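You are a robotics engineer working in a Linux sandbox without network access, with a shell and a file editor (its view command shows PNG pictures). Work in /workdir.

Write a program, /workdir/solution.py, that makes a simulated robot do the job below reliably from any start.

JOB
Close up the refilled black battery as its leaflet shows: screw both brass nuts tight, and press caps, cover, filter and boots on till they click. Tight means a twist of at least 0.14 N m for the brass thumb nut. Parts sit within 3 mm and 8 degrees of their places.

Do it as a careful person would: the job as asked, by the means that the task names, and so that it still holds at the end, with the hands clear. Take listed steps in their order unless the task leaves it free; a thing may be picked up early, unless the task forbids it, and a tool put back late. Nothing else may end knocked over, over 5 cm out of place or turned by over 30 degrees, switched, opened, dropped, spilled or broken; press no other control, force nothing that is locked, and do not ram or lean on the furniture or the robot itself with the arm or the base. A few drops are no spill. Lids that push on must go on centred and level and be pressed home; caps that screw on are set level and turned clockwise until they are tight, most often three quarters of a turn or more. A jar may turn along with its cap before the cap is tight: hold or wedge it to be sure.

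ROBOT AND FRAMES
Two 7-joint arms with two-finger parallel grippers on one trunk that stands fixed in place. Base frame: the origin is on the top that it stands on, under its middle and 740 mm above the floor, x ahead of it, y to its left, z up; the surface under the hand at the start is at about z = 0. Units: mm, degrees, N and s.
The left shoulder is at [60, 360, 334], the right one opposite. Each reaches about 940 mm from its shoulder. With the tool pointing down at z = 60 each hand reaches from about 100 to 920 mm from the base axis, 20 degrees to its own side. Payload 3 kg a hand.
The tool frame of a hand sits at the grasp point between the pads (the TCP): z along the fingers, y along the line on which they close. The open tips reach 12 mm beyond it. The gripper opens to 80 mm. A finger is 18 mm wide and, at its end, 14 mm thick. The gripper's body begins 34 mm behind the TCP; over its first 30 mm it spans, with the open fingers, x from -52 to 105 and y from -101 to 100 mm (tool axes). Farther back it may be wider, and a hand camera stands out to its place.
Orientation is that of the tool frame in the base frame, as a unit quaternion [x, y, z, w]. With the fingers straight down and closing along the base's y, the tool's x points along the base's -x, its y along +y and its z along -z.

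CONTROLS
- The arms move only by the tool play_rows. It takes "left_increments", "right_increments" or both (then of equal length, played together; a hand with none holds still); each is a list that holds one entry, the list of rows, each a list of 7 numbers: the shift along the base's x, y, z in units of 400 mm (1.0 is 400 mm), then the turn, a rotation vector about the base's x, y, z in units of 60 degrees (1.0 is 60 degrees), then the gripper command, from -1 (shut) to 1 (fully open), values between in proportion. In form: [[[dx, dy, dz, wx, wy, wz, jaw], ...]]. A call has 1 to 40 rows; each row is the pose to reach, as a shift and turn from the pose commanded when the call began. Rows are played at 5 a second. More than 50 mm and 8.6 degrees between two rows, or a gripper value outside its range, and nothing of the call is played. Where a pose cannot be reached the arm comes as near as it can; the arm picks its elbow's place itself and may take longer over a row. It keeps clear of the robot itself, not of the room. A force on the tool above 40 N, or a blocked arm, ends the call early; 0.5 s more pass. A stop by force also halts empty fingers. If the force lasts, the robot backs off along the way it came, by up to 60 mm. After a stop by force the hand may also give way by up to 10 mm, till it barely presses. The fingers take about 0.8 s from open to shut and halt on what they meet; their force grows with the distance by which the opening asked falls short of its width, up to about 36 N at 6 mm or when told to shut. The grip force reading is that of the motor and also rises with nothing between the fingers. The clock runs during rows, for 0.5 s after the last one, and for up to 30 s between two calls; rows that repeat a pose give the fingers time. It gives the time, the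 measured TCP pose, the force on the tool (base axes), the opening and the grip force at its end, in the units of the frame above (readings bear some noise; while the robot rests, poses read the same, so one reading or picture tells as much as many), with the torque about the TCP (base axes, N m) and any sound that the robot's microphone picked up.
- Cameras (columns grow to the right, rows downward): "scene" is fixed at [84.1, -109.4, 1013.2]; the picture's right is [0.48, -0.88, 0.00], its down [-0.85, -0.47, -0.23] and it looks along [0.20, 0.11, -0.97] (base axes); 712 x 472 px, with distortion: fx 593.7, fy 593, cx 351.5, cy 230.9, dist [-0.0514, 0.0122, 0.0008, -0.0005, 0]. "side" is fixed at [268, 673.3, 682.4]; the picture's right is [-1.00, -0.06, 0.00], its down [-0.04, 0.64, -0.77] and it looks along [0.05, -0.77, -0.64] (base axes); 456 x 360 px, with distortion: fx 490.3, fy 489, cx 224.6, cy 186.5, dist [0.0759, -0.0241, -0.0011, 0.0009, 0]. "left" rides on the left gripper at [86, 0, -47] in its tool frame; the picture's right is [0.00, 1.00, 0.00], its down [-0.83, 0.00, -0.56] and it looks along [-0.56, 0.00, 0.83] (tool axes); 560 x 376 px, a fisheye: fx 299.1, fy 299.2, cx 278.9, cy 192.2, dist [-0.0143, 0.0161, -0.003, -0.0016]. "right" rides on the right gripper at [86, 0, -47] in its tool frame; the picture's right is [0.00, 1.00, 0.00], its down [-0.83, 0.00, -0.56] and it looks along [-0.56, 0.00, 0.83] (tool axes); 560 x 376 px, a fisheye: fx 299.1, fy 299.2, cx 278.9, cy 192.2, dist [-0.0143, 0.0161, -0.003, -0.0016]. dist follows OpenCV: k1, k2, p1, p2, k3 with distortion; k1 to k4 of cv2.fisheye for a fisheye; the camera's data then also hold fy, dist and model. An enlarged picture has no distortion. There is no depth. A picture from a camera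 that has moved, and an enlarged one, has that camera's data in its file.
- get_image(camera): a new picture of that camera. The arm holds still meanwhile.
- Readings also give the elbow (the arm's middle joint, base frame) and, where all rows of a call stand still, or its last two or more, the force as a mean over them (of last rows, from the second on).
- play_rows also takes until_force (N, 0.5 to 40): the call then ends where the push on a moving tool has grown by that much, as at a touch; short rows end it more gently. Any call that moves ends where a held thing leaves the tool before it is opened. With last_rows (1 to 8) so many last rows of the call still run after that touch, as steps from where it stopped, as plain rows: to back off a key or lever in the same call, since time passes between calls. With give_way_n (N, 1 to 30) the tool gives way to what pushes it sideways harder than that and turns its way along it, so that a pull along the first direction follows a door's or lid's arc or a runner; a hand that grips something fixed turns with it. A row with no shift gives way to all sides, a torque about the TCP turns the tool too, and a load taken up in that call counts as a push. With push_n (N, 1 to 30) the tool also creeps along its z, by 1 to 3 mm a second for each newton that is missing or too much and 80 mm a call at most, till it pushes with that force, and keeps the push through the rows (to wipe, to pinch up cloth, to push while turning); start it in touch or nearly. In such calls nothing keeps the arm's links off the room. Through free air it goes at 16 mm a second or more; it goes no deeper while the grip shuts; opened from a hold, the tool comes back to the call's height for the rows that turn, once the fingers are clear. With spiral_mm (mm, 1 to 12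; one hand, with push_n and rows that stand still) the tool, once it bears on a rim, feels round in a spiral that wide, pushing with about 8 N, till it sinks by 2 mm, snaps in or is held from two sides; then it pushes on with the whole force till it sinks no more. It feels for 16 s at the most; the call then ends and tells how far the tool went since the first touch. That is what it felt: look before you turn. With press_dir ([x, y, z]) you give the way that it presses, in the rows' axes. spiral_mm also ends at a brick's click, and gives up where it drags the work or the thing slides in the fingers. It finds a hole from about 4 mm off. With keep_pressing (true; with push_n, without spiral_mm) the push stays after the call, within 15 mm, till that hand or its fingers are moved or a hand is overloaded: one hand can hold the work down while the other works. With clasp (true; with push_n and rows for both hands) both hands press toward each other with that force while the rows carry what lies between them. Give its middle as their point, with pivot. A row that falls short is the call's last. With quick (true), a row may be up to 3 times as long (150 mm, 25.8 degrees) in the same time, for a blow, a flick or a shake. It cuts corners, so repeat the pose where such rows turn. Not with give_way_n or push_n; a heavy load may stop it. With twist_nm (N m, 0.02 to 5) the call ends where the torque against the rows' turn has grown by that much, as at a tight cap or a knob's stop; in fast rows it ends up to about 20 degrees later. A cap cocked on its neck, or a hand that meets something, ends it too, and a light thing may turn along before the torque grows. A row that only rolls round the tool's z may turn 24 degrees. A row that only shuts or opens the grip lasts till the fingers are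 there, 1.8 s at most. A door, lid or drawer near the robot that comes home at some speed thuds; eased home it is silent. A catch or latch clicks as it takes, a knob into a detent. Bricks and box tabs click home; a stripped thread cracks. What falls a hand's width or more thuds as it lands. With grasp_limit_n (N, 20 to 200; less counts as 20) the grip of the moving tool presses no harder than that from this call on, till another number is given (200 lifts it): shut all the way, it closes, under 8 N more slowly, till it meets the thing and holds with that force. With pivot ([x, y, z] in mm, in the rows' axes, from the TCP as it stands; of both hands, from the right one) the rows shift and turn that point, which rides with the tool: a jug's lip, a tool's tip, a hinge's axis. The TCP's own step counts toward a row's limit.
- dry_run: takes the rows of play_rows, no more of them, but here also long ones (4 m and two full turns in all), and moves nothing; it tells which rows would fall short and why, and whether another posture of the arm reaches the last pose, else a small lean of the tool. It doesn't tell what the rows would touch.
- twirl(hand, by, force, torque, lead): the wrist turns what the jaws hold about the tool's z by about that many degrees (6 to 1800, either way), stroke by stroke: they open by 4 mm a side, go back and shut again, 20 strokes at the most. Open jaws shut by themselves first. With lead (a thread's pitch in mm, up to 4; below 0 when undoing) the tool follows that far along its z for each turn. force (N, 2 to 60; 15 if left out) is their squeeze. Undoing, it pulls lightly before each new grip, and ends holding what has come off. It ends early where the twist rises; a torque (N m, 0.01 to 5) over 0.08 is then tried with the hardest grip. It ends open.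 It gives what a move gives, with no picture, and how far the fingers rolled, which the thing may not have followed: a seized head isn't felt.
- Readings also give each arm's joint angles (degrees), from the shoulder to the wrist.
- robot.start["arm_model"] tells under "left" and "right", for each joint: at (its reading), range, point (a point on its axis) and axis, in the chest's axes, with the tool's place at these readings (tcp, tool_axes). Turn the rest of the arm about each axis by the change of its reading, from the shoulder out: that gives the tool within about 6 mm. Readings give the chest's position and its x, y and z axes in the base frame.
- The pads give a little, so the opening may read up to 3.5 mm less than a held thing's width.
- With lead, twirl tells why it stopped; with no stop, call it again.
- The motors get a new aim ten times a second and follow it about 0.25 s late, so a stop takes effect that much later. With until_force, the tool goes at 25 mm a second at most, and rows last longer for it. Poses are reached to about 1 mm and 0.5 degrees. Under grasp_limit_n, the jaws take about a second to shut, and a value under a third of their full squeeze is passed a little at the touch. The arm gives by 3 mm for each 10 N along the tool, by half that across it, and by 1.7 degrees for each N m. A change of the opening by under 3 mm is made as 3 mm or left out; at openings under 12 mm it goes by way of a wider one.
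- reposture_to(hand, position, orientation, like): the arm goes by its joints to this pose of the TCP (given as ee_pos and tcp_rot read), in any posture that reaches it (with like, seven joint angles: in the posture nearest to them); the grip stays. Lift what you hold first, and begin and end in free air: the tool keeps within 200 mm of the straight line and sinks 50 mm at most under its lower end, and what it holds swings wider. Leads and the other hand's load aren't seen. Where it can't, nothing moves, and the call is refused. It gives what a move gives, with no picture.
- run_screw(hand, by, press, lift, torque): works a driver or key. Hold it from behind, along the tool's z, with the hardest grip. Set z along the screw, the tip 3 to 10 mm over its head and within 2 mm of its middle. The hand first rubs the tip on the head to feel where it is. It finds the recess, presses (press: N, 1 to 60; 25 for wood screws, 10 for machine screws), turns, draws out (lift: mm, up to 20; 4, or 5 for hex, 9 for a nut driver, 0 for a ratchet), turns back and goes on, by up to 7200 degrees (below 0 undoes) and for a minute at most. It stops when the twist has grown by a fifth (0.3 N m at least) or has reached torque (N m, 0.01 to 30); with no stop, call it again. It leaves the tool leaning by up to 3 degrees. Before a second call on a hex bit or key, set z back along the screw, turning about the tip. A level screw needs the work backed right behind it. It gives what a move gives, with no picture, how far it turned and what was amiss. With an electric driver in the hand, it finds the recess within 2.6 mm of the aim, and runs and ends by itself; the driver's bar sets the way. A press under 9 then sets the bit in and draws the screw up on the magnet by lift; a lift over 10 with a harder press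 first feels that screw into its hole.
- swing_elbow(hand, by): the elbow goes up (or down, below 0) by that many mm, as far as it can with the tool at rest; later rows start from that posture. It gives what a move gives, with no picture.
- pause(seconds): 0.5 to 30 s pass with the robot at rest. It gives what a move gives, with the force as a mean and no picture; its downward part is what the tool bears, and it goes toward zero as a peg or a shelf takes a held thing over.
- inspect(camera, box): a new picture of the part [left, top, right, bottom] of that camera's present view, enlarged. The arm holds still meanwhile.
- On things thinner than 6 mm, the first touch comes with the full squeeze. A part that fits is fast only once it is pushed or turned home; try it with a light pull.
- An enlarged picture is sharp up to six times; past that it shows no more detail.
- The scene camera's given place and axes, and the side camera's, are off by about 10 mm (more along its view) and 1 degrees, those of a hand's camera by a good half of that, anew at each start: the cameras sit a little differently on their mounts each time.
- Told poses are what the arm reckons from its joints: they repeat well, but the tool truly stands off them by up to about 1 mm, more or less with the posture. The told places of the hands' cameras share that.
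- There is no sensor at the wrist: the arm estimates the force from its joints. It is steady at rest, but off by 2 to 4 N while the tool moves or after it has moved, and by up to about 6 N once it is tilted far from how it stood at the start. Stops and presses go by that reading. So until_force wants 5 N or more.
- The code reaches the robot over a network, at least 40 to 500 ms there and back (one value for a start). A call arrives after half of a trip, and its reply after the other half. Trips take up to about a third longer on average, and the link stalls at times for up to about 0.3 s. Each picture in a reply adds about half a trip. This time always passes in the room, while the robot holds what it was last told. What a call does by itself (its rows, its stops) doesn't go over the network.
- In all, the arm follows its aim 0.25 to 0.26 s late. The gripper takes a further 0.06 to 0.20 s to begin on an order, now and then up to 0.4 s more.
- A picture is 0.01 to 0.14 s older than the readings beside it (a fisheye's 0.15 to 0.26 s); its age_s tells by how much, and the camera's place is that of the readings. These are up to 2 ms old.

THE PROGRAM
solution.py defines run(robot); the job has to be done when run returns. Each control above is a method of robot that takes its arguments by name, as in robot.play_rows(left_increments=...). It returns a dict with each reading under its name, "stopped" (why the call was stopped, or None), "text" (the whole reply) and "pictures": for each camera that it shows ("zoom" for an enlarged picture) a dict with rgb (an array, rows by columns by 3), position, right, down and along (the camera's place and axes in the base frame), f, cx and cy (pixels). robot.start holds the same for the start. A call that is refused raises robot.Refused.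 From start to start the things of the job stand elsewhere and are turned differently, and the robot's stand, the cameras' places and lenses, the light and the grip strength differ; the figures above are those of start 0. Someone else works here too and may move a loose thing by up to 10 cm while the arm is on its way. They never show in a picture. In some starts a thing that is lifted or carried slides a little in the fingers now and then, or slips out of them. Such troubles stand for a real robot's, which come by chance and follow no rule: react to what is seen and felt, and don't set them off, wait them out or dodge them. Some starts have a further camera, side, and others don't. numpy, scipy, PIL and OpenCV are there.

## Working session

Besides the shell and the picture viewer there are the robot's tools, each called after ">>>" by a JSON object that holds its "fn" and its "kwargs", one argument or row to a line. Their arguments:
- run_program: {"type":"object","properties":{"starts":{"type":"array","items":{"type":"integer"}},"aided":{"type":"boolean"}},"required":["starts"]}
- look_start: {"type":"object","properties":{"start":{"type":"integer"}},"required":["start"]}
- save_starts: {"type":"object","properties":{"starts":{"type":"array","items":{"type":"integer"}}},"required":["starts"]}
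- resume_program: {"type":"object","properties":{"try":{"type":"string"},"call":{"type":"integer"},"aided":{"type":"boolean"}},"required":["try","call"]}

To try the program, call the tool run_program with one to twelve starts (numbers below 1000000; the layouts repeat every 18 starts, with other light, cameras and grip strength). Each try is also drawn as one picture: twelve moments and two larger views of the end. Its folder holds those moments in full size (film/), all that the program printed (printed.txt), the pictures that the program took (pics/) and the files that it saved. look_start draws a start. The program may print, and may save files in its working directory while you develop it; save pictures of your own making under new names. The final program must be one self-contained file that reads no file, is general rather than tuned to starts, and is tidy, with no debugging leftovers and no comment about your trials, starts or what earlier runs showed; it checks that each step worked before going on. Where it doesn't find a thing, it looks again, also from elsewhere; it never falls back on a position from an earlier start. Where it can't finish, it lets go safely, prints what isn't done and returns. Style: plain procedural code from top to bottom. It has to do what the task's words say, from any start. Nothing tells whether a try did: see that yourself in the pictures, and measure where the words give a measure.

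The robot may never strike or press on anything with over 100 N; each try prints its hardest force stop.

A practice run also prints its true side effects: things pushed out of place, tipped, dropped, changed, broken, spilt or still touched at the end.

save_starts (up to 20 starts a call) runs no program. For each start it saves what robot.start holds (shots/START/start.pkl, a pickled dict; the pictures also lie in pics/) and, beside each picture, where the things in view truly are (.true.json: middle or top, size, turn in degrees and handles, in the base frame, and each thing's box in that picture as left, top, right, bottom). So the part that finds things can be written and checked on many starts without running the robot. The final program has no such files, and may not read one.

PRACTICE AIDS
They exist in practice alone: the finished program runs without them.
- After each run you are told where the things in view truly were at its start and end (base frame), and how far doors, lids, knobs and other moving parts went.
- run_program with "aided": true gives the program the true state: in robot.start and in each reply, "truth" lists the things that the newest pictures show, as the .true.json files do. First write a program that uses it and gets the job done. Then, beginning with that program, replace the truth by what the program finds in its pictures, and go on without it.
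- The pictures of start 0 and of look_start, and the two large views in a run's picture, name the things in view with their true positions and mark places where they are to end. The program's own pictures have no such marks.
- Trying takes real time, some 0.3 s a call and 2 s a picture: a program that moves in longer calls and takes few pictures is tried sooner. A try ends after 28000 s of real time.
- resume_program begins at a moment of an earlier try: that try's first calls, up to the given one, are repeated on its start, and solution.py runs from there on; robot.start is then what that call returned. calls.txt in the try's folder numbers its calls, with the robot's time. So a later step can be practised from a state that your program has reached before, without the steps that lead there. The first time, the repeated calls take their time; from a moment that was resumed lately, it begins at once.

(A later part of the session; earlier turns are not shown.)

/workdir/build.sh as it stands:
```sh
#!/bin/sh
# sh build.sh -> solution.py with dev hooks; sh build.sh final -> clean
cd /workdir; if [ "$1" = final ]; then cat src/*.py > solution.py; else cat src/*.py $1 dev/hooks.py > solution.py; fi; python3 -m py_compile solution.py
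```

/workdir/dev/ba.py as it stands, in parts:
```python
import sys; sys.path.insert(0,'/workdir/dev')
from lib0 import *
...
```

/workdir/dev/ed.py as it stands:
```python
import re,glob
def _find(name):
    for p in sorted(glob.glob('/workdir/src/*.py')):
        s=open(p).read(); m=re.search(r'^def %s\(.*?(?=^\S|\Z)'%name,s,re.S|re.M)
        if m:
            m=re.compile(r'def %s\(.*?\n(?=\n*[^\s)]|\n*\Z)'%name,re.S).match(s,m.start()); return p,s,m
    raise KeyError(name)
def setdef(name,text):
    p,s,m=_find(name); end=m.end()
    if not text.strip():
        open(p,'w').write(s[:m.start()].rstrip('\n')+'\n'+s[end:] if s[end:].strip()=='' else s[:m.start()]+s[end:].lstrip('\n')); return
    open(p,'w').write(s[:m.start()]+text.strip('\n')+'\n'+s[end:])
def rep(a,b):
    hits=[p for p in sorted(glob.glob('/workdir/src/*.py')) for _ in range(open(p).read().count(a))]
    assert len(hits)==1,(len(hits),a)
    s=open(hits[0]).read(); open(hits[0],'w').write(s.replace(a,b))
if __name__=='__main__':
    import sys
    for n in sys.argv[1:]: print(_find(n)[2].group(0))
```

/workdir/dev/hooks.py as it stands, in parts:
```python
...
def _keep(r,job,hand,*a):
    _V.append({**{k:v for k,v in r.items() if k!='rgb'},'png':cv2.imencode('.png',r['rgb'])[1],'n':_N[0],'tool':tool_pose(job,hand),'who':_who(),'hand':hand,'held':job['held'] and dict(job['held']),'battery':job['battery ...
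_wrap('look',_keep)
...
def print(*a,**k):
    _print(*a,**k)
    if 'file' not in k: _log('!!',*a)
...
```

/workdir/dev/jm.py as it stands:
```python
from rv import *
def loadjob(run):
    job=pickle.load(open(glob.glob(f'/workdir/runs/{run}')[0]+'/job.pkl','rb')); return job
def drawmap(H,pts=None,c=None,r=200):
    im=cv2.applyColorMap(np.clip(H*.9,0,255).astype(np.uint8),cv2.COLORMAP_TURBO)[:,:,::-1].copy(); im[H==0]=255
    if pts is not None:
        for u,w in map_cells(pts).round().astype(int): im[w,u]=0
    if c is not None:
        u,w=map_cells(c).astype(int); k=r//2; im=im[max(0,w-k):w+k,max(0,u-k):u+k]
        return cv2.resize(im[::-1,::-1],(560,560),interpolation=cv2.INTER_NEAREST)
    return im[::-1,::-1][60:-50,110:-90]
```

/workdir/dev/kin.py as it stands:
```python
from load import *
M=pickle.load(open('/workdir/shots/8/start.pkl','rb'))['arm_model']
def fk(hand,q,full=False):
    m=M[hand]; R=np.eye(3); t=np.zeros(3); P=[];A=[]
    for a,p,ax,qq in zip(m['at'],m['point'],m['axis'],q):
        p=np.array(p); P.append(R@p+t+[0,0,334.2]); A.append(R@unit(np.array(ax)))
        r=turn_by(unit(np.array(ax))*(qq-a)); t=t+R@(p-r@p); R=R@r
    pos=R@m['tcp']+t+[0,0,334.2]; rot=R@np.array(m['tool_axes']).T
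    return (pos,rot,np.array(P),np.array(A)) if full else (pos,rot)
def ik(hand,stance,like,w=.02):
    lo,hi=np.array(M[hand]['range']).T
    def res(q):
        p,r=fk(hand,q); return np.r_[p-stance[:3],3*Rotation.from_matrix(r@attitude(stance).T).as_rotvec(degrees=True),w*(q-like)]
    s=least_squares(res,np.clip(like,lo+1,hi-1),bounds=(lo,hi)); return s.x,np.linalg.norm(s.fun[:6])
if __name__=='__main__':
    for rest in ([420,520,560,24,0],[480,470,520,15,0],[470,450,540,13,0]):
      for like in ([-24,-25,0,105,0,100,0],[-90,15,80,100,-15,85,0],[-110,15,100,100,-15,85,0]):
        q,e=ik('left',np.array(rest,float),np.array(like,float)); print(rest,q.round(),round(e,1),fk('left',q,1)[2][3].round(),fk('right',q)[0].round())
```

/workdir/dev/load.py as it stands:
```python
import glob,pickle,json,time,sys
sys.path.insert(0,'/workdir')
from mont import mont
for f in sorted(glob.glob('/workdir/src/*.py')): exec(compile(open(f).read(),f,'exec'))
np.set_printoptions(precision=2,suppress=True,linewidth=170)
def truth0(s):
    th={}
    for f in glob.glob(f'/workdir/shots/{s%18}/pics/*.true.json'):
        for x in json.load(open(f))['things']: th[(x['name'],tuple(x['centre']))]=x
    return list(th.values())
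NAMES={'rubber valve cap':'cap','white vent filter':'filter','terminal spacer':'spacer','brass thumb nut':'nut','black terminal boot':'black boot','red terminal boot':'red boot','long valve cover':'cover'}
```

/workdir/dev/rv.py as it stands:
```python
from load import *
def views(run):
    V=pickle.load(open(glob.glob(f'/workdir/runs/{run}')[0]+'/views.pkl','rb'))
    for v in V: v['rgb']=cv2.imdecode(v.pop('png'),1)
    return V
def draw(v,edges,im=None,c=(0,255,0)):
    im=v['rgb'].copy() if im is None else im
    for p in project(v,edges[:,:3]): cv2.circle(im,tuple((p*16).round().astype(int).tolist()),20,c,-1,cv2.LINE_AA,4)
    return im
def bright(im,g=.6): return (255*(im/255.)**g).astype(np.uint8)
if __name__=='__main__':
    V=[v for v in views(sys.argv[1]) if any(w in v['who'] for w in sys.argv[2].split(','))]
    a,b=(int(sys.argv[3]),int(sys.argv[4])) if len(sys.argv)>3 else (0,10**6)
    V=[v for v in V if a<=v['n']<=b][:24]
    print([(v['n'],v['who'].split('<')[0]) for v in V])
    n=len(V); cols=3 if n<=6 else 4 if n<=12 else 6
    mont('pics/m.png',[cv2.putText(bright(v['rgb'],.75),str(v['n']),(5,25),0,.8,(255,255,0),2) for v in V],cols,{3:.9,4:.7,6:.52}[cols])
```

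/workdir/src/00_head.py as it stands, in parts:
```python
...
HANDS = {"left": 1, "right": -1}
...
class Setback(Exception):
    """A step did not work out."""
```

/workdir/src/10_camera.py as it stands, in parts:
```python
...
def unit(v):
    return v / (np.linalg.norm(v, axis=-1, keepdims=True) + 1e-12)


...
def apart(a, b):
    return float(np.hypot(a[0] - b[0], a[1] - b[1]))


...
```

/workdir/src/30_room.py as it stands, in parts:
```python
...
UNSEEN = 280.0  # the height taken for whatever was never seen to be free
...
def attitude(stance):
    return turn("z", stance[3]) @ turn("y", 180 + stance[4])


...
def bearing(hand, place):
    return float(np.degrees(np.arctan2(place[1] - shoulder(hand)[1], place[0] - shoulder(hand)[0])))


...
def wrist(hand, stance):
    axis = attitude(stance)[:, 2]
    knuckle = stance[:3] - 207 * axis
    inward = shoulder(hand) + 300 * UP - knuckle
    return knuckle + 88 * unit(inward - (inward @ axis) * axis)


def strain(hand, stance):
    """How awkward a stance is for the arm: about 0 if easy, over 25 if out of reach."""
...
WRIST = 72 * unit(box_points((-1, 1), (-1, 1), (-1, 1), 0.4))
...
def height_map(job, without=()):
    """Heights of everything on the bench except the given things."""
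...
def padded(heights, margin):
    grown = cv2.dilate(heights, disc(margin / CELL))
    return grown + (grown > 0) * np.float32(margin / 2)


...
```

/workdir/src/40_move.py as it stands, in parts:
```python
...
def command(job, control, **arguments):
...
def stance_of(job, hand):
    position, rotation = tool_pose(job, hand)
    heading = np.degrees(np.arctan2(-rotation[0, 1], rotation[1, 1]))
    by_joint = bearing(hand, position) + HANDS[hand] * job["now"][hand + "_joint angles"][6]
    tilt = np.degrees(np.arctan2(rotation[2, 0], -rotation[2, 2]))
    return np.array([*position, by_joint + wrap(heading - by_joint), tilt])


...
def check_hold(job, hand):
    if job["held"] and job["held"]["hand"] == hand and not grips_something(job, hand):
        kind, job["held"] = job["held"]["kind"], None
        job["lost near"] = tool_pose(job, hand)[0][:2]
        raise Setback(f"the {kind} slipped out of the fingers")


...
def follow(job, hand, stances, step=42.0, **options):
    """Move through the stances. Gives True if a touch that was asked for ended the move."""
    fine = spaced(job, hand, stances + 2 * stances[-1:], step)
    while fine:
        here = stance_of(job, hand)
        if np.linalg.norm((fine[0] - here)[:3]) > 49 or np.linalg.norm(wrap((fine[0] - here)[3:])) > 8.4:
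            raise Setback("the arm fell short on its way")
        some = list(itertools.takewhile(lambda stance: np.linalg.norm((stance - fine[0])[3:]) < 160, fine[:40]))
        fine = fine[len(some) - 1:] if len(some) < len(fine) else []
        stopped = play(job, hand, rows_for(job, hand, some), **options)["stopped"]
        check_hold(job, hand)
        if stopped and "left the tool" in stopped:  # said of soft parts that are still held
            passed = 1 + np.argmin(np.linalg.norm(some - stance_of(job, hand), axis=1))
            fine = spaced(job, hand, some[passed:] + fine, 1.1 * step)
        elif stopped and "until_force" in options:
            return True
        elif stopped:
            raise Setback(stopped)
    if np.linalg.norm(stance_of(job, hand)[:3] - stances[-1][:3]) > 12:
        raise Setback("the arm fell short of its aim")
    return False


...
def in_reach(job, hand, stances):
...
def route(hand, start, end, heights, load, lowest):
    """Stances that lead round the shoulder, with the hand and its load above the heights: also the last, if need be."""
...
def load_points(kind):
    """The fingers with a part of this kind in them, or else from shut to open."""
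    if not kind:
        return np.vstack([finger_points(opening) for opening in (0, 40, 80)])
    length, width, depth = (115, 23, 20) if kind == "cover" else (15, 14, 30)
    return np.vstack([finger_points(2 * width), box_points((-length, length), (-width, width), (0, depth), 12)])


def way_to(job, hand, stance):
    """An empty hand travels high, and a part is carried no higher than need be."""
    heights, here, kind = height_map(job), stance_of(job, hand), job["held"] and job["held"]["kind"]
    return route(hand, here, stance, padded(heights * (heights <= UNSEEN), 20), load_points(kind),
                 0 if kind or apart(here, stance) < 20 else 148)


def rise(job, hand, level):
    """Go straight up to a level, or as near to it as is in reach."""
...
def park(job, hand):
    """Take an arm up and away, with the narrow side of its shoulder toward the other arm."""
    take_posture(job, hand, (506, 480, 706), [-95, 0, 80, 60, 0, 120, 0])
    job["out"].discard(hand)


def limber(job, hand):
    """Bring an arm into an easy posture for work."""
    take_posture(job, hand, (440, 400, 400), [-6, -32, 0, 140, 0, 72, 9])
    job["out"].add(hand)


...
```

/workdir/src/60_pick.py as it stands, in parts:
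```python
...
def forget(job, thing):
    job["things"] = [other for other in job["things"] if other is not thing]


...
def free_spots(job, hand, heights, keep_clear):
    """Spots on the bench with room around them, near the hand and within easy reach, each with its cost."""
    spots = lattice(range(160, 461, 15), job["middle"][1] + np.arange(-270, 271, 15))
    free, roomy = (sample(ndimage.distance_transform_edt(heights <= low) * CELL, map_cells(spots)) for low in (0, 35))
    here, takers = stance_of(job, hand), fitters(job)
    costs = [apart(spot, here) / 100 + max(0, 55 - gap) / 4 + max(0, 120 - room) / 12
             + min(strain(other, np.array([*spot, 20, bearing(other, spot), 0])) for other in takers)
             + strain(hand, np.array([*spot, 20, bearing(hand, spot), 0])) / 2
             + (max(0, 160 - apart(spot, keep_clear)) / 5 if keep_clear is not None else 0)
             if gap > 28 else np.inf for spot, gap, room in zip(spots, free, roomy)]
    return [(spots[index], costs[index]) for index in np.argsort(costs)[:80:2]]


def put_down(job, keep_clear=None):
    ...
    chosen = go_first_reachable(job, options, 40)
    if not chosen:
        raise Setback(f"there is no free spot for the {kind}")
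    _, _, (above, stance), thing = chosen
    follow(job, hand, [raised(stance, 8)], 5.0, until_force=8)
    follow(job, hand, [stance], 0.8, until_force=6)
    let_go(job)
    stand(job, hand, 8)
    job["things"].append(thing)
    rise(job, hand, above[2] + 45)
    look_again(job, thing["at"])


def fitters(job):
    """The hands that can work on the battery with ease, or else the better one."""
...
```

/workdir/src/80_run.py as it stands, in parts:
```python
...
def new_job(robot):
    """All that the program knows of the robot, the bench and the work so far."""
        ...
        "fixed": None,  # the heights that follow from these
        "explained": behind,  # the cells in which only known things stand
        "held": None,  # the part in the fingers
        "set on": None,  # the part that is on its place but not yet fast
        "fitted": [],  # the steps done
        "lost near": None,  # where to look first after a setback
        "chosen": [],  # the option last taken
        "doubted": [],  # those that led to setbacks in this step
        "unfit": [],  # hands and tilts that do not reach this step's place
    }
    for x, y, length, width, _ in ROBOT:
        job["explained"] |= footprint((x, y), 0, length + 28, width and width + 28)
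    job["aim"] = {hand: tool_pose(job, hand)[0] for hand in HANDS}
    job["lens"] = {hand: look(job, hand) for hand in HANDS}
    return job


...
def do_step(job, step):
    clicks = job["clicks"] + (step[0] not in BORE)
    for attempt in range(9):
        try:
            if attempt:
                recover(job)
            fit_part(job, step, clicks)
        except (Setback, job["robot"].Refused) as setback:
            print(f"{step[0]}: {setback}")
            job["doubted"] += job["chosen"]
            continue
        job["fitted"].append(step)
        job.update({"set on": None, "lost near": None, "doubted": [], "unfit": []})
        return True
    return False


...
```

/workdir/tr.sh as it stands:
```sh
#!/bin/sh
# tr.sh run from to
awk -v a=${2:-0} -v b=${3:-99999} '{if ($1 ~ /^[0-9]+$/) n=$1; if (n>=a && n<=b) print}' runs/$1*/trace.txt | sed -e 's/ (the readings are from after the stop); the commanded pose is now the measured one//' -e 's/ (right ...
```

```bash
cd /workdir && cat runs/031_start76/printed.txt; grep -n -E "^!!|== STEP" runs/031_start76/trace.txt | cut -c1-100 | head -20; python3 dev/ed.py fetch move_part move_neighbour shift_battery ways_to_take grip_options fitters fit_part set_on
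```

```text
cap: the cap is no longer where it was seen
cap: stopped in row 6 (left hand): the arm was blocked (arm near the other arm); the commanded pose is now the measured one
cap: no hand can get at the cap
cap: no hand can get at the cap
cap: no hand can get at the cap
cap: no hand can get at the cap
cap: no hand can get at the cap
cap: no hand can get at the cap
cap: the cap slipped out of the fingers
Not done: cap, cover, filter, spacer, spacer, nut, nut, black boot, red boot
68:== STEP cap True 1
97:== STEP cap True 2
126:== STEP cap True 3
157:== STEP cap True 4
186:== STEP cap True 5
237:!! cap: the cap is no longer where it was seen
319:!! cap: stopped in row 6 (left hand): the arm was blocked (arm near the other arm); the commande
568:!! cap: no hand can get at the cap
780:!! cap: no hand can get at the cap
1023:!! cap: no hand can get at the cap
1227:!! cap: no hand can get at the cap
1428:!! cap: no hand can get at the cap
1686:!! cap: no hand can get at the cap
1704:!! cap: the cap slipped out of the fingers
1705:== STEP cap False 5
1709:!! Not done: cap, cover, filter, spacer, spacer, nut, nut, black boot, red boot
def fetch(job, kind, hands, tilt):
    """End up holding a part upright in one of the hands at this tilt. One fallen or hemmed in is moved first."""
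    for _ in range(9):
        things = search(job, lambda: loose(job, kind))
        if not things:
            raise Setback(f"no {kind} is to be seen")
        upright = [thing for thing in things if not thing.get("lean")]
        chosen = go_first_reachable(job, ways_to_take(job, upright, hands, [tilt], 14))
        if chosen:
            return pick_up(job, chosen)
        if not (move_part(job, ways_to_take(job, things, limit=11)) or study(job, things[0])
                or (kind == "cover" and slide_cover(job, things[0]))
                or move_part(job, ways_to_take(job, things, asides=ASIDES))
                or move_neighbour(job, things[0]) or shift_battery(job, things[0])):
            forget(job, things[0])
            break
    raise Setback(f"no hand can get at the {kind}")

def move_part(job, options, keep_clear=None):
    """Take a part in one of the given ways and leave it on a better spot. Gives False if none is in reach."""
    chosen = go_first_reachable(job, options, 40)
    if chosen:
        pick_up(job, chosen)
        put_down(job, keep_clear)
    return bool(chosen)

def move_neighbour(job, thing):
    """Move a part away from the thing, if other parts are what keeps the hand from it."""
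    def distance(other):
        return apart(other["at"], thing["at"])

    def free_without(others):
        return grip_options(thing, padded_maps(height_map(job, [thing, *others])), HANDS, TILTS, ASIDES)

    near = [other for other in job["things"] if other is not thing and other["kind"] and distance(other) < 150]
    blockers = ([other for other in near if free_without([other])] or near) if free_without(near) else []
    return any(move_part(job, ways_to_take(job, [other], asides=ASIDES), thing["at"])
               for other in sorted(blockers, key=distance))

def shift_battery(job, thing):
    """Once, the battery may go a little aside to let a hand get at a part. Parts in its way are moved first."""
    pose, fixtures, plans = job["battery"], height_map({**job, "battery": None}, job["things"]), []
    parts = [other for other in job["things"] if other["kind"] and apart(other["at"], pose) < 220]
    for quarter in () if job["shifted"] else (0, 90, 180, 270):
        moved = pose + [*(SHIFT * turn("z", pose[3] + quarter)[:, 0]), 0]
        ground = footprint(moved, pose[3], CASE[0] + 6, CASE[1] + 6)
        after = {**job, "battery": moved}
        if not fixtures[footprint(moved, pose[3], *HALO)].any() and ways_to_take(after, [thing], asides=ASIDES):
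            under = [footprint(part["at"], part.get("heading", 0), *thing_block(part)[:2])[ground].any()
                     for part in parts]
            cost = sum(5 if hit else min((option[0] for option in ways_to_take(after, [part])), default=40)
                       for part, hit in zip(parts, under))
            plans.append((cost, moved, list(itertools.compress(parts, under))))
    return any(move_part(job, ways_to_take(job, in_the_way), moved) if in_the_way else push_battery(job, moved)
               for _, moved, in_the_way in sorted(plans, key=lambda plan: plan[0]))

def ways_to_take(job, things, hands=tuple(HANDS), tilts=TILTS, limit=np.inf, asides=(0,)):
    options = [grip_options(thing, padded_maps(height_map(job, [thing])), hands, tilts, asides) for thing in things]
    return [option for option in itertools.chain(*options) if option[0] < limit]

def grip_options(thing, maps, hands, tilts, asides=(0,)):
    """Ways to take a thing: cost, hand, the stances above it and at it, and the thing.

    A hand that stands aside opens wider, and one finger draws the thing to the middle as it closes.
    """
    if thing["kind"] == "cover":
        along = turn("z", thing["heading"])[:2, 0]
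        holds = [(thing["at"] + shift * along, thing["heading"] + half, abs(shift) / 8)
                 for shift in range(-36, 37, 9) for half in (0, 180)]
    elif thing.get("lean") == 90:
        holds = [(thing["at"], thing["heading"] + quarter + skew, abs(skew) / 3)
                 for quarter in (0, 90, 180, 270) for skew in (0, -10, 10, -20, 20)]
    else:
        holds = [(thing["at"], heading, 0) for heading in range(0, 360, 6)]
    options = []
    for aside in np.array(asides) * (80 - open_width(thing["kind"])) / 2:
        fingers = finger_points(open_width(thing["kind"]) + 2 * abs(aside))
        if aside:
            fingers = np.vstack([fingers, finger_points(open_width(thing["kind"]))])
        for hand, tilt, (at, heading, cost) in itertools.product(hands, tilts, holds):
            stance = grip_stance(hand, thing, at + aside * turn("z", heading)[:2, 1], heading, tilt)
            cost += strain(hand, stance) + abs(tilt) / 8 + abs(aside) / 8
            if cost < 30:
                cost += crowding(maps, hand, stance, fingers) - 15 * tips_up(thing, heading, tilt)
                options.append((cost, hand, [raised(stance, 70), stance], thing))
    return [option for option in options if np.isfinite(option[0])]

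def fitters(job):
    """The hands that can work on the battery with ease, or else the better one."""
    def worst(hand):
        corners = on_battery(job["battery"], lattice((-60, 60), (-19, 30), [105]))
        return max(strain(hand, np.array([*corner, bearing(hand, corner), 0])) for corner in corners)

    return [hand for hand in HANDS if worst(hand) < 3] or [min(HANDS, key=worst)]

def fit_part(job, step, clicks):
    """Set the part on, unless it is there already, and make it fast: so many clicks must have been heard by then."""
    kind, turns = step[0], NUT_TURNS
    if job["set on"]:
        hand = job["set on"]["hand"]
        go_over_seat(job, step, job["set on"])
        if not sight_battery(job, hand, step):
            go_over_seat(job, step, job["set on"])
        set_jaw(job, hand, open_width(kind))
        turns = seen_above_home(job, hand, step) + 1
    else:
        set_on(job, step, clicks)
        hand = job["set on"]["hand"]
    if kind == "nut":
        screw_tight(job, hand, step, turns)
    for force, along in itertools.product(PRESSES, (0, -45, 45) if kind == "cover" else (0, -1.2, 1.2)):
        if job["clicks"] < clicks:
            press_on_top(job, hand, step, along, force)
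    if job["clicks"] < clicks:
        raise Setback(f"the {kind} has not clicked")
    if kind in BORE and seen_above_home(job, hand, step) > (2.5 if kind == "nut" else SHORT_OF_HOME[kind]):
        raise Setback(f"the {kind} is not down")
    rise(job, hand, 150)

def set_on(job, step, clicks):
    """Fetch the step's part and leave it on its place. The cover and the boots are pressed as they are held."""
    kind = step[0]
    fetch(job, kind, *seat_grips(job, step))
    if not any(bring_in(job, step, nudge) for nudge in NUDGES):
        raise Setback(f"the {kind} does not go onto its place")
    job["set on"] = held = job["held"]
    if kind in ("cover", "black boot", "red boot"):
        set_jaw(job, held["hand"], 0, grasp_limit_n=20 if kind == "cover" else 200)  # a light grip softens the snap
        for force in (16, 23, PRESSES[0]):
            if job["clicks"] < clicks:
                press(job, held["hand"], 1.5, force)
    let_go(job, 47.5 if kind == "cover" else None)
```

```bash
cd /workdir && sed -n 187,330p runs/031_start76/trace.txt | grep -v -e "  battery" | sed -e 's/ F \[[^]]*\] Tz [-0-9.]*//;s/, /,/g' | grep -v "travel<look_down" | cut -c1-150 | awk '/dry/{d++; if(d>3) next} !/dry/{d=0} {print}' | head -90
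```

```text
  chose None
211 351.5 travel<move_part  r [242.1,259.3,86.6] w 0.0 26.5  
  chose (2.3,'right',[242.0,260.0,16.0,114.0,-18.0],[31,44,40,114,-33,22,-24])
212 353.1 pick_up<move_part  r [241.8,259.7,86.7] w 22.9 0.0  
  sight cap [240.7 259.3] 0.95
214 357.4 lower<pick_up  r [240.6,258.8,25.2] w 22.9 0.0  
215 359.1 lower<pick_up  r [241.3,258.7,16.8] w 22.9 0.0  
216 360.5 pick_up<move_part  r [241.4,258.6,16.7] w 12.9 2.3  
217 362.2 pick_up<move_part  r [241.2,258.2,56.6] w 12.9 2.8  
219 366.3 travel<put_down  r [235.6,200.1,51.4] w 12.9 2.5  
  chose (1.1,'right',[235.0,200.0,17.0,120.0,-18.0],[27,43,39,123,-36,16,-29])
220 368.7 put_down<move_part  r [235.2,199.8,25.3] w 12.9 2.3  
221 372.0 put_down<move_part  r [235.6,199.4,17.5] w 12.9 2.5  
222 373.4 let_go<put_down  r [235.5,200.5,17.0] w 22.9 0.1  
223 375.8 put_down<move_part  r [235.5,200.5,17.0] w 22.9 0.0  
225 377.6 put_down<move_part  r [235.6,200.5,97.1] w 22.9 0.0  
  chose (1.7,'right',[278.0,203.0,333.0,4.0,34.0],[31,24,35,91,16,85,58])
229 386.2 look_down<look_again  r [277.8,203.6,332.9] w 79.9 0.0  
  chose None
234 396.0 travel<move_part  r [241.1,201.2,148.3] w 79.9 0.1  
235 398.2 travel<move_part  r [233.8,200.7,84.2] w 79.9 0.0  
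  chose (0.0,'right',[234.0,200.0,15.0,120.0,0.0],[32,38,40,117,-39,39,-22])
236 400.0 pick_up<move_part  r [233.8,200.6,84.2] w 22.9 0.0  
  sight cap [234.5 200.4] 0.93
238 407.2 lower<pick_up  r [234.6,200.2,23.6] w 22.9 0.0  
239 409.1 lower<pick_up  r [234.6,200.1,14.8] w 22.9 0.1  
  sight cap [234.8 200.4] 0.95
241 411.0 pick_up<move_part  r [234.6,200.1,14.7] w 12.9 2.8  
242 412.7 pick_up<move_part  r [235.0,200.3,54.2] w 12.9 2.8  
244 417.5 travel<put_down  r [234.7,200.3,50.0] w 12.9 3.0  
  chose (0.5,'right',[235.0,200.0,15.0,120.0,0.0],[34,42,38,115,-43,38,-20])
245 419.9 put_down<move_part  r [235.0,200.3,22.4] w 12.9 3.2  
246 423.0 put_down<move_part  r [235.2,200.4,14.9] w 12.9 2.6  
247 424.4 let_go<put_down  r [235.3,200.3,15.0] w 22.9 0.0  
248 426.8 put_down<move_part  r [235.3,200.3,15.0] w 22.9 0.1  
250 428.6 put_down<move_part  r [235.1,199.5,95.1] w 22.9 0.1  
  chose (1.7,'right',[278.0,203.0,333.0,4.0,34.0],[31,24,35,91,16,86,58])
254 437.2 look_down<look_again  r [278.1,203.2,333.1] w 79.9 0.0  
  chose None
259 448.1 travel<move_part  r [241.0,200.8,147.7] w 79.9 0.0  
260 450.2 travel<move_part  r [233.7,200.6,84.5] w 79.9 0.1  
  chose (0.0,'right',[234.0,200.0,15.0,120.0,0.0],[32,38,40,117,-38,40,-22])
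261 452.0 pick_up<move_part  r [233.7,200.5,84.5] w 23.3 0.1  
  sight cap [234.5 200.5] 0.93
263 459.1 lower<pick_up  r [234.4,200.4,23.6] w 23.3 0.1  
264 461.1 lower<pick_up  r [234.1,200.6,14.7] w 23.3 0.0  
!! cap: the cap is no longer where it was seen
267 463.8 recover  r [233.8,200.6,169.2] w 23.3 0.0  
  chose (1.7,'right',[278.0,203.0,333.0,4.0,34.0],[29,25,37,91,15,85,59])
271 472.2 look_down<look_again  r [277.3,203.5,332.7] w 79.5 0.1  
  chose None
276 484.3 travel<move_part  r [213.6,181.6,168.4] w 79.5 0.2  
277 487.5 travel<move_part  r [181.6,170.9,84.7] w 79.5 0.1  
  chose (0.3,'right',[182.0,171.0,15.0,174.0,0.0],[24,38,51,125,-48,40,-65])
278 489.1 pick_up<move_part  r [181.6,170.9,84.7] w 22.6 0.3  
  sight cap [182.3 171.9] 0.93
280 497.0 lower<pick_up  r [182.1,171.8,23.6] w 22.6 0.1  
281 499.0 lower<pick_up  r [182.3,172.5,14.6] w 22.6 0.0  
  sight cap [182.6 172. ] 0.93
283 500.8 pick_up<move_part  r [182.3,172.5,14.7] w 12.2 4.5  stopped in row 2 (right hand): the held thing left the tool; the commanded pose is now t
284 502.6 pick_up<move_part  r [182.4,172.4,54.5] w 12.2 3.9  
286 507.2 travel<put_down  r [204.7,201.5,75.6] w 12.2 4.8  
  chose (1.3,'right',[205.0,201.0,15.0,180.0,0.0],[26,44,50,117,-50,43,-72])
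287 510.6 put_down<move_part  r [204.8,200.6,23.0] w 12.2 4.0  
288 514.0 put_down<move_part  r [205.2,201.1,14.9] w 12.2 4.5  
289 515.3 let_go<put_down  r [205.2,200.7,14.7] w 22.9 0.0  
290 517.8 put_down<move_part  r [205.1,200.7,14.7] w 22.9 0.0  
292 519.6 put_down<move_part  r [204.6,200.8,94.7] w 22.9 0.0  
293   dry r  row 18,19,20,21,22,23,24,25,26,27,28 (row 18: the arm would meet the other arm; short by 8.0 mm and 6.0 degrees; another posture of the a
295 526.2 take_posture<park  r [472.0,-283.9,339.4] w 22.9 0.1  
296 529.0 take_posture<park  r [439.5,-399.9,399.8] w 22.9 0.0  
297 532.2 take_posture<park reposture_to r [505.8,-479.3,706.4] w 22.9 0.1  
298 535.4 take_posture<limber reposture_to l [439.6,400.1,399.6] w 79.9 0.0  
  chose (0.4,'left',[243.0,180.0,333.0,-29.0,34.0],[18,-31,19,146,11,99,2])
  chose None
305 551.0 take_posture<park  l [440.4,399.7,400.0] w 79.9 0.0  
306 554.4 take_posture<park reposture_to l [506.1,480.5,706.2] w 79.9 0.0  
307 557.9 take_posture<limber reposture_to r [439.9,-400.0,400.2] w 22.9 0.0  
309 563.3 travel<move_part  r [423.1,-20.1,210.2] w 22.9 0.1  
310 567.2 travel<move_part  r [205.9,201.4,84.2] w 22.9 0.0  
  chose (0.4,'right',[206.0,201.0,15.0,186.0,0.0],[46,32,28,120,-26,35,-93])
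311 568.4 pick_up<move_part  r [205.9,201.4,84.3] w 22.9 0.0  
  sight cap [205.1 200.6] 0.93
313 576.4 lower<pick_up  r [205.2,200.8,24.1] w 22.9 0.0  
314 578.3 lower<pick_up  r [205.8,200.4,14.7] w 22.9 0.1  
  sight cap [205.6 200.9] 0.86
316 580.2 pick_up<move_part  r [205.8,200.4,14.7] w 12.9 2.3  
317 581.9 pick_up<move_part  r [205.4,200.4,54.6] w 12.9 2.6  
319 586.3 travel<put_down  r [205.6,201.1,75.9] w 12.9 2.6  
  chose (0.9,'right',[206.0,201.0,15.0,180.0,0.0],[49,32,26,119,-25,34,-87])
```

```bash
cd /workdir && sed -n 1640,1706p runs/031_start76/trace.txt | grep -v -e "  battery" | sed -e 's/ F \[[^]]*\] Tz [-0-9.]*//;s/, /,/g' | grep -v "travel<look_down" | cut -c1-150 | awk '/dry/{d++; if(d>3) next} !/dry/{d=0} {print}' | tail -32; sed -n 320,1686p runs/031_start76/trace.txt | grep dry | sed -e 's/^[0-9]* *dry //;s/  row [0-9, ]*(row [0-9]*://;s/short by.*degrees//' | cut -c1-90 | sort | uniq -c | sort -rn | head -8; cat dev/t3.py
```

```text
  chose (0.9,'right',[205.0,201.0,15.0,180.0,0.0],[54,31,20,120,-19,32,-92])
1938 4256.3 put_down<move_part  r [204.7,200.8,23.1] w 12.2 5.0  
1939 4259.5 put_down<move_part  r [205.0,201.1,15.3] w 12.2 4.9  
1940 4260.9 let_go<put_down  r [205.2,201.1,15.2] w 23.3 0.0  
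1941 4263.2 put_down<move_part  r [205.2,201.1,15.3] w 23.3 0.0  
1943 4265.0 put_down<move_part  r [205.2,201.2,95.2] w 23.3 0.0  
1944   dry r  row 20,21,22,23,24,25,26,27,28 (row 20: the arm would meet the other arm; short by 9.0 mm and 5.0 degrees; no clear posture reaches the 
1946 4271.8 take_posture<park  r [472.5,-283.9,338.5] w 23.3 0.0  
1947 4274.6 take_posture<park  r [440.1,-400.1,400.1] w 23.3 0.1  
1948 4278.4 take_posture<park reposture_to r [506.1,-480.2,706.4] w 23.3 0.1  
1949 4281.8 take_posture<limber reposture_to l [440.3,400.0,399.8] w 79.9 0.0  
  chose (3.0,'left',[322.0,137.0,330.0,-29.0,50.0],[16,-2,20,122,6,110,7])
!! cap: no hand can get at the cap
  chose (2.3,'left',[276.0,211.0,333.0,15.0,34.0],[6,-35,12,150,23,95,24])
  chose None
1960 4303.8 take_posture<park  l [440.2,399.9,400.4] w 79.9 0.0  
1961 4307.2 take_posture<park reposture_to l [506.3,479.9,705.9] w 79.9 0.1  
1962 4310.7 take_posture<limber reposture_to r [439.8,-400.3,399.5] w 23.3 0.0  
1964 4316.0 travel<move_part  r [423.4,-19.7,210.8] w 23.3 0.1  
1965 4319.9 travel<move_part  r [205.5,202.1,84.9] w 23.3 0.0  
  chose (0.4,'right',[206.0,202.0,15.0,186.0,0.0],[46,32,28,119,-26,35,-92])
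1966 4321.1 pick_up<move_part  r [205.6,202.1,84.9] w 23.3 0.0  
  sight cap [204.6 200.8] 0.93
1968 4329.0 lower<pick_up  r [204.8,201.5,24.2] w 23.3 0.1  
1969 4330.9 lower<pick_up  r [204.9,200.7,14.4] w 23.3 0.1  
  sight cap [204.9 200.8] 0.86
1971 4332.7 pick_up<move_part  r [205.0,200.7,14.5] w 8.9 20.8  stopped in row 2 (right hand): the held thing left the tool; the commanded pose is now
1972 4334.9 pick_up<move_part  r [204.7,200.9,54.4] w 12.9 0.2  
1973 4336.3 grips_something<check_hold  r [204.7,200.9,54.4] w 12.9 0.0  
!! cap: the cap slipped out of the fingers
== STEP cap False 5
1975 4342.6 take_posture<park  r [473.8,-263.0,319.5] w 12.9 0.0  
      8 r the arm would meet the other arm; ; no clear posture reaches the last pose from here; it
      1 r the arm would meet the other arm; ; no clear posture reaches the
from jm import *
ims=[]
for a in sys.argv[1:]:
    run,kind=a.split(':'); job=loadjob(run); T=loose(job,kind)
    print(run,[(t['kind'],t['at'].round().tolist(),t.get('lean'),round(t.get('heading',0))) for t in T],fitters(job))
    t=T[0]; o=sorted(ways_to_take(job,[t]),key=lambda o:o[0]); print(len(o),[(round(c,1),h[0],s[1][3:].round().tolist()) for c,h,s,_ in o[:8]])
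    H=height_map(job,[t]); c=map_cells(t['at']).astype(int); r=130
    H=np.pad(H,r)[c[1]:c[1]+2*r,c[0]:c[0]+2*r]
    im=cv2.applyColorMap(np.clip(H*1.2,0,255).astype(np.uint8),cv2.COLORMAP_TURBO)[...,::-1].copy(); cv2.circle(im,(r,r),4,(255,255,255),1)
    ims.append(np.ascontiguousarray(im[::-1,::-1]))
mont('/workdir/pics/m.png',ims,len(ims),1.0)
```

```bash
cd /workdir && python3 - <<'EOF'
import sys; sys.path.insert(0,'/workdir/dev')
from ed import *
setdef('way_to','''def way_to(job, hand, stance, lowest=148):
    """An empty hand travels high, and a part is carried no higher than need be."""
    heights, here, kind = height_map(job), stance_of(job, hand), job["held"] and job["held"]["kind"]
    return route(hand, here, stance, padded(heights * (heights <= UNSEEN), 20), load_points(kind),
                 0 if kind or apart(here, stance) < 20 else lowest)
''')
setdef('take_posture','''def go_any_way(job, hand, stances, lowest=148):
    """Go to the first of these stances that is in reach. Gives False if none is."""
    for stance in stances:
        way = way_to(job, hand, np.array(stance, float), lowest)
        if in_reach(job, hand, way):
            follow(job, hand, way)
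            return True
    return False


def lead_out(job, hand):
    """Lead the hand out into free air on its own side, by way of small steps where the arm is hemmed in."""
    side = HANDS[hand]
    for _ in range(8):
        here = stance_of(job, hand)
        headings = (15 * side, here[3] + 5 * side - bearing(hand, here), here[3])
        if go_any_way(job, hand, [[440, 400 * side, 400, heading, 0] for heading in headings]):
            return
        steps = [[*(here[:2] + length * unit(np.array([400, y * side]) - here[:2])), min(here[2] + lift, 400),
                  here[3], share * here[4]]
                 for lift, length, share, y in itertools.product((90, 0), (90, 0), (0.4, 1), (150, -150))
                 if lift or length]
        if not go_any_way(job, hand, steps, 0):
            break
    if stance_of(job, hand)[2] < UNSEEN:
        raise Setback("the arm finds no way out")


def take_posture(job, hand, position, joints):
    """Bring the arm into a known posture. It swings wide as it does so, and therefore starts from its own side."""
    if hand in job["out"]:
        lead_out(job, hand)
    side = HANDS[hand]
    stance = np.array([position[0], side * position[1], position[2], 15 * side, 0], float)
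    try:
        stopped = command(job, "reposture_to", hand=hand, position=stance[:3].tolist(), like=joints,
                          orientation=Rotation.from_matrix(attitude(stance)).as_quat().tolist())["stopped"]
    except job["robot"].Refused:
        stopped = follow(job, hand, way_to(job, hand, stance))
    job["out"].add(hand)
    check_hold(job, hand)
    if stopped and "left the tool" not in stopped:
        raise Setback(stopped)
''')
rep('''    take_posture(job, hand, (440, 400, 400), [-6, -32, 0, 140, 0, 72, 9])
    job["out"].add(hand)
''','''    take_posture(job, hand, (440, 400, 400), [-6, -32, 0, 140, 0, 72, 9])
''')
rep('''    here, takers = stance_of(job, hand), fitters(job)
''','''    here = stance_of(job, hand)
''')
rep('''             + min(strain(other, np.array([*spot, 20, bearing(other, spot), 0])) for other in takers)
''','''             + min(strain(other, np.array([*spot, 20, bearing(other, spot), 0])) for other in job["takers"])
             + sum(max(0, 50 - apart(spot, used)) / 10 for used in job["used spots"])
''')
rep('''    job["things"].append(thing)
    rise(job, hand, above[2] + 45)
''','''    job["things"].append(thing)
    job["used spots"].append(thing["at"])
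    rise(job, hand, above[2] + 45)
''')
rep('''fallen or hemmed in is moved first."""
    for _ in range(9):
''','''fallen or hemmed in is moved first."""
    job["takers"] = hands
    for _ in range(9):
''')
rep('''            forget(job, things[0])
            break
    raise Setback(f"no hand can get at the {kind}")
''','''            forget(job, things[0])
            break
    job["unfit"] += [(hand, tilt) for hand in hands]
    raise Setback(f"no hand can get at the {kind}")
''')
rep('''        "unfit": [],  # hands and tilts that do not reach this step's place
''','''        "unfit": [],  # hands and tilts that have failed to reach this step's part or place
        "takers": list(HANDS),  # the hands that are to fit this step's part
        "used spots": [],  # where parts have been put down in this step
''')
rep('''"doubted": [], "unfit": []})''','''"doubted": [], "unfit": [], "used spots": []})''')
rep('''    for attempt in range(9):
''','''    for attempt in range(14):
''')
EOF
cat dev/jm.py; cat > dev/x9.py <<'EOF'


def run(robot):
    import pickle
    job = new_job(robot)
    old = pickle.load(open('/workdir/runs/031_start80/job.pkl', 'rb'))
    for k in ('mount', 'battery', 'unseen', 'paper', 'fixed', 'explained', 'middle'):
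        job[k] = old[k]
    job['out'] = {'right'}
    job['jaw']['right'] = 23.0
    park(job, 'right')
EOF
sh build.sh dev/x9.py
```

```text
from rv import *
def loadjob(run):
    job=pickle.load(open(glob.glob(f'/workdir/runs/{run}')[0]+'/job.pkl','rb')); return job
def drawmap(H,pts=None,c=None,r=200):
    im=cv2.applyColorMap(np.clip(H*.9,0,255).astype(np.uint8),cv2.COLORMAP_TURBO)[:,:,::-1].copy(); im[H==0]=255
    if pts is not None:
        for u,w in map_cells(pts).round().astype(int): im[w,u]=0
    if c is not None:
        u,w=map_cells(c).astype(int); k=r//2; im=im[max(0,w-k):w+k,max(0,u-k):u+k]
        return cv2.resize(im[::-1,::-1],(560,560),interpolation=cv2.INTER_NEAREST)
    return im[::-1,::-1][60:-50,110:-90]
```

>>> {"fn": "resume_program", "kwargs": {
  "try": "031_start80",
  "call": 392,
  "aided": true
}}

```text
start 80: the program ran to its end; ended at 655 s after 10 calls; force stops 1, the hardest at 68 N; side effects: none; picture: runs/034_start80/film.png
truly, at the start (base frame, mm): refilled battery middle [56.0, 160.0, 58.0], turned -121.0 degrees; terminal spacer middle [287.0, 265.0, 5.0], turned 55.0 degrees; terminal spacer middle [342.0, 361.0, 5.0], turned -16.0 degrees; rubber valve cap middle [335.0, 104.0, 6.0], turned -174.0 degrees; rubber valve cap middle [165.0, 442.0, 6.0], turned 67.0 degrees; rubber valve cap middle [73.0, 517.0, 6.0], turned 160.0 degrees; rubber valve cap middle [283.0, 332.0, 6.0], turned -34.0 degrees; rubber valve cap middle [214.0, 104.0, 6.0], turned -47.0 degrees; rubber valve cap middle [220.0, 342.0, 6.0], turned 88.0 degrees; long valve cover middle [253.0, 472.0, 7.0], turned 90.0 degrees; white vent filter middle [224.0, 301.0, 9.0], turned 163.0 degrees; brass thumb nut middle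 [340.0, 402.0, 6.0], turned 33.0 degrees; brass thumb nut middle [325.0, 9.0, 6.0], turned -133.0 degrees; red terminal boot middle [382.0, 122.0, 15.0], turned 83.0 degrees; black terminal boot middle [117.0, 24.0, 15.0], turned 57.0 degrees; leaflet middle [539.0, 177.0, 133.0], turned -91.0 degrees
truly, at the end (base frame, mm): refilled battery middle [56.0, 160.0, 58.0], turned -121.0 degrees; terminal spacer middle [287.0, 265.0, 5.0], turned 55.0 degrees; terminal spacer middle [342.0, 361.0, 5.0], turned -16.0 degrees; rubber valve cap middle [58.0, 200.0, 86.0], turned -172.0 degrees; rubber valve cap middle [165.0, 442.0, 6.0], turned 67.0 degrees; rubber valve cap middle [73.0, 517.0, 6.0], turned 160.0 degrees; rubber valve cap middle [70.0, 220.0, 86.0], turned -95.0 degrees; rubber valve cap middle [46.0, 180.0, 86.0], turned -161.0 degrees; rubber valve cap middle [310.0, 119.0, 6.0], turned 131.0 degrees; long valve cover middle [253.0, 472.0, 7.0], turned 90.0 degrees; white vent filter middle [224.0, 301.0, 9.0], turned 163.0 degrees; brass thumb nut middle [340.0, 402.0, 6.0], turned 33.0 degrees; brass thumb nut middle [325.0, 9.0, 6.0], turned -133.0 degrees; red terminal boot middle [382.0, 122.0, 15.0], turned 83.0 degrees; black terminal boot middle [117.0, 24.0, 15.0], turned 57.0 degrees
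```

```bash
cd /workdir && ./tr.sh 034_start80 0 100 150; grep -n "leant" runs/031_start72/trace.txt | cut -c1-330; cat runs/031_start67/printed.txt runs/031_start72/printed.txt
```

```text
3   dry r  row 1 (row 1: the arm would meet the other arm; short by 10.0 mm and 0.0 degrees; another posture of the arm reaches the last pose)
4   dry r  row 1 (row 1: the arm would meet the other arm; short by 10.0 mm and 0.0 degrees; another posture of the arm reaches the last pose)
5   dry r  row 1 (row 1: the arm would meet the other arm; short by 10.0 mm and 0.0 degrees; another posture of the arm reaches the last pose)
7 646.3 go_any_way<lead_out  r [335.3,39.6,218.8] F [-4.5,-0.3,-0.8] Tz -0.03 w 23.0 0.0  
9 651.5 go_any_way<lead_out  r [440.4,-400.0,400.0] F [-2.9,-1.3,0.5] Tz -0.11 w 23.0 0.2  
10 654.5 take_posture<park reposture_to r [506.0,-479.7,706.6] F [-2.5,0.9,1.7] Tz -0.19 w 23.0 0.1  
cpu 1.35221719
444:472 734.0 lower<pick_up  l [246.2, -252.3, 41.9] F [1.7, 0.2, 2.2] Tz -0.42 w 23.3 0.2  the left forearm leant on something, up to 15 N | stopped in row 12 (left hand): the arm was blocked; the commanded pose is now the measured one
cap: the fingers did not close on the cap
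cover: the cover sits askew in the fingers
spacer: the spacer sits askew in the fingers
nut: the nut is not down
black boot: the black boot rests otherwise than it seemed from afar
black boot: the black boot rests otherwise than it seemed from afar
black boot: the black boot rests otherwise than it seemed from afar
red boot: the red boot is no longer where it was seen
The battery is closed up.
cap: the cap is no longer where it was seen
spacer: the hand met something on its way down
The battery is closed up.
```

```bash
cd /workdir && sed -n 432,462p runs/031_start72/trace.txt | sed -e 's/ F \[[^]]*\] Tz [-0-9.]*//;s/, /,/g' | cut -c1-170; ls runs/031_start72 runs/031_start67; python3 dev/ed.py lower crowding hand_points body_points padded_maps overlap
```

```text
461 714.2 seen_above_home  l [280.6,-51.9,147.7] w 23.3 0.1  
   seen_above_home [ 0.5 -0.1  1.2] 0.84
464 715.6   l [280.6,-51.9,150.2] w 23.3 0.1  
== STEP spacer True 8
  chose None
466 721.6 travel<move_part  l [258.0,-186.1,148.2] w 23.3 0.1  
467 724.4 travel<move_part  l [245.5,-253.1,169.8] w 23.3 0.1  
  chose (11.0,'left',[246.0,-252.0,19.0,-246.0,54.0],[28,31,44,119,-144,23,-51])
468 725.4 pick_up<move_part  l [245.6,-253.1,169.8] w 23.3 0.0  
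469 729.4 lower<pick_up  l [245.8,-252.1,97.6] w 23.3 0.0  
470 730.9 lower<pick_up  l [245.8,-252.6,89.2] w 23.3 0.0  
  sight spacer [ 247.7 -256.4] 0.99
472 734.0 lower<pick_up  l [246.2,-252.3,41.9] w 23.3 0.2  the left forearm leant on something,up to 15 N | stopped in row 12 (left hand): the arm was blocked; the comman
!! spacer: the hand met something on its way down
474 735.8 recover  l [246.5,-252.2,170.4] w 23.3 0.1  
476 740.9 take_posture<park  l [359.3,128.2,304.7] w 23.3 0.1  
477 745.3 take_posture<park  l [440.2,399.9,399.9] w 23.3 0.0  
478 748.3 take_posture<park reposture_to l [505.8,479.6,706.7] w 23.3 0.1  
479 751.3 take_posture<limber reposture_to r [439.7,-400.2,400.0] w 22.8 0.0  
481 755.2 travel<look_down  r [287.3,-238.9,333.2] w 22.8 0.1  
  chose (0.4,'right',[287.0,-239.0,333.0,18.0,34.0],[11,-30,12,145,7,98,1])
482 756.6 look_down<look_again  r [287.3,-238.9,333.1] w 79.7 0.0  
  chose None
486 764.2 travel<move_part  r [247.6,-251.9,175.7] w 79.7 0.0  
  chose (10.2,'right',[247.0,-252.0,19.0,96.0,54.0],[30,-15,28,165,-27,75,-23])
487 765.6 pick_up<move_part  r [247.6,-252.0,175.7] w 22.8 0.1  
488 769.7 lower<pick_up  r [247.6,-251.5,97.7] w 22.8 0.1  
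489 771.5 lower<pick_up  r [247.1,-251.9,88.9] w 22.8 0.0  
  sight spacer [ 248.1 -258.8] 0.85
491 775.3 lower<pick_up  r [247.5,-254.1,27.9] w 22.8 0.1  
492 777.1 lower<pick_up  r [247.4,-254.0,18.8] w 22.8 0.1  
runs/031_start67:
calls.txt
film.png
job.pkl
printed.txt
solution.py
trace.txt

runs/031_start72:
calls.txt
film.png
job.pkl
printed.txt
solution.py
trace.txt
def lower(job, hand, stance):
    """Go down to a stance, ready to stop at a touch; the last bit takes out what the arm is off by."""
    for aim, step in ((raised(stance, 9), 5.0), (stance, 3.0)):
        if follow(job, hand, [aim], step, until_force=9) and stance_of(job, hand)[2] > stance[2] + 2.5:
            job["lost near"] = stance[:2]
            raise Setback("the hand met something on its way down")

def crowding(maps, hand, stance, fingers):
    """The cost of the hand's clearance in a stance; infinite if it has none."""
    points = hand_points(hand, stance, fingers)
    if points[len(fingers):, 2].min() < 2.5:
        return np.inf
    return next((cost for margin, cost in MARGINS.items() if overlap(maps[margin], points) <= 0), np.inf)

def hand_points(hand, stance, fingers):
    return np.vstack([np.vstack([fingers, BODY]) @ attitude(stance).T + stance[:3], WRIST + wrist(hand, stance)])

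def body_points():
    """Points on the gripper's body, its camera and the last link, in the tool frame."""
    camera = box_points((-13, 13), (-22, 22), (-13, 13)) @ turn("y", -34).T + [88, 0, -66]
    strut = box_points((-32, 32), (-6, 6), (-6, 6)) @ turn("y", -20).T + [55, 0, -83]
    link = [ring_edges(0, 0, z, 46, 28)[:, :3] for z in range(-290, -100, 12)]
    return np.vstack([box_points((-24, 26), (-102, 102), (-106, -34), 7), box_points((-52, -28), (-18, 18), (-84, -45)),
                      box_points((-32, 32), (-102, 102), (-152, -106), 12), camera, strut, *link])

def padded_maps(heights):
    return {margin: padded(heights, margin) for margin in MARGINS}

def overlap(heights, points):
    """How far the points would have to rise to be clear."""
    return float(np.max(sample(heights, map_cells(points)) - points[:, 2]))
```

```bash
cd /workdir/dev && python3 - <<'EOF'
from kin import *
from jm import loadjob
q=np.array([28,31,44,119,-144,23,-51.])
p,r,P,A=fk('left',q,1); print(p.round(),P.round())
st=np.array([246,-252,42,-246,54.]); q2,e=ik('left',st,q); p,r,P,A=fk('left',q2,1); print(q2.round(),e,P.round()[3:], 'guess',wrist('left',st).round())
job=loadjob('031_start72'); print(job['battery'])
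print(WRIST.min(0),WRIST.max(0))
print(np.array(M['left']['range']))
EOF
grep -h "leant on" /workdir/runs/02[4-9]*/trace.txt /workdir/runs/03*/trace.txt | sed -e 's/ F \[[^]]*\] Tz [-0-9.]*//;s/, /,/g' | cut -c1-150 | tail -12; ls -d /workdir/runs/02[89]* /workdir/runs/03[01]* | wc -l
```

```text
[ 245. -254.  171.] [[  60.  360.  334.]
 [  60.  360.  334.]
 [ 204.  284.  605.]
 [ 222.  209.  575.]
 [ 252. -103.  338.]
 [ 252. -103.  338.]
 [ 212. -180.  229.]]
[  31.   49.   40.  115. -158.   34.  -46.] 0.005676913283181836 [[ 272.  169.  493.]
 [ 250. -106.  213.]
 [ 250. -106.  213.]
 [ 213. -178.  101.]] guess [ 243. -115.  221.]
[303.25  13.57  -0.02  96.87]
[-69.28 -69.28 -69.28] [69.28 69.28 69.28]
[[-164.  164.]
 [ -99.   99.]
 [-164.  164.]
 [   6.  174.]
 [-164.  164.]
 [ -33.  179.]
 [-209.  119.]]
543 947.7 put_down<move_part  l [385.5,246.6,32.7] w 18.0 29.0  the left forearm leant on something,up to 40 N | hardest press of base,trunk or arm so
544 949.1 put_down<move_part  l [385.6,246.6,32.6] w 18.0 29.0  the left forearm leant on something,up to 43 N | hardest press of base,trunk or arm so
545 950.5 let_go<put_down  l [385.7,246.5,32.6] w 27.0 0.1  the left forearm leant on something,up to 17 N | hardest press of base,trunk or arm so far
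546 952.8 put_down<move_part  l [385.7,246.5,32.6] w 27.0 0.0  the left forearm leant on something,up to 5 N | hardest press of base,trunk or arm so f
548 954.5 put_down<move_part  l [386.1,246.1,94.7] w 27.0 0.0  the left forearm leant on something,up to 5 N | hardest press of base,trunk or arm so f
472 734.0 lower<pick_up  l [246.2,-252.3,41.9] w 23.3 0.2  the left forearm leant on something,up to 15 N | stopped in row 12 (left hand): the arm was
34
```

```bash
cd /workdir && sed -i "s/cv2.imencode('.png',r\['rgb'\])/cv2.imencode('.jpg',r['rgb'],[cv2.IMWRITE_JPEG_QUALITY,93])/" dev/hooks.py && sh build.sh && awk 'length>120' src/*.py | wc -l; rm -f runs/02[0-7]*/views.pkl runs/01*/views.pkl; df -h /workdir | tail -1; cat sum.sh
```

```text
0
/dev/vda        252G  5.4G   76G   7% /
#!/bin/bash
# sum.sh RUN : oddities in the traces
for r in runs/$1*; do echo "$(basename $r): leant $(grep -c 'leant on' $r/trace.txt) limit $(grep -c 'passed its limit' $r/trace.txt) swing $(grep -c swing_elbow $r/trace.txt) refused $(grep -c REFUSED $r/trace.txt) thud $(grep -c 'thud' $r/trace.txt) $(grep '^cpu' $r/trace.txt | cut -c1-8)"; done
```

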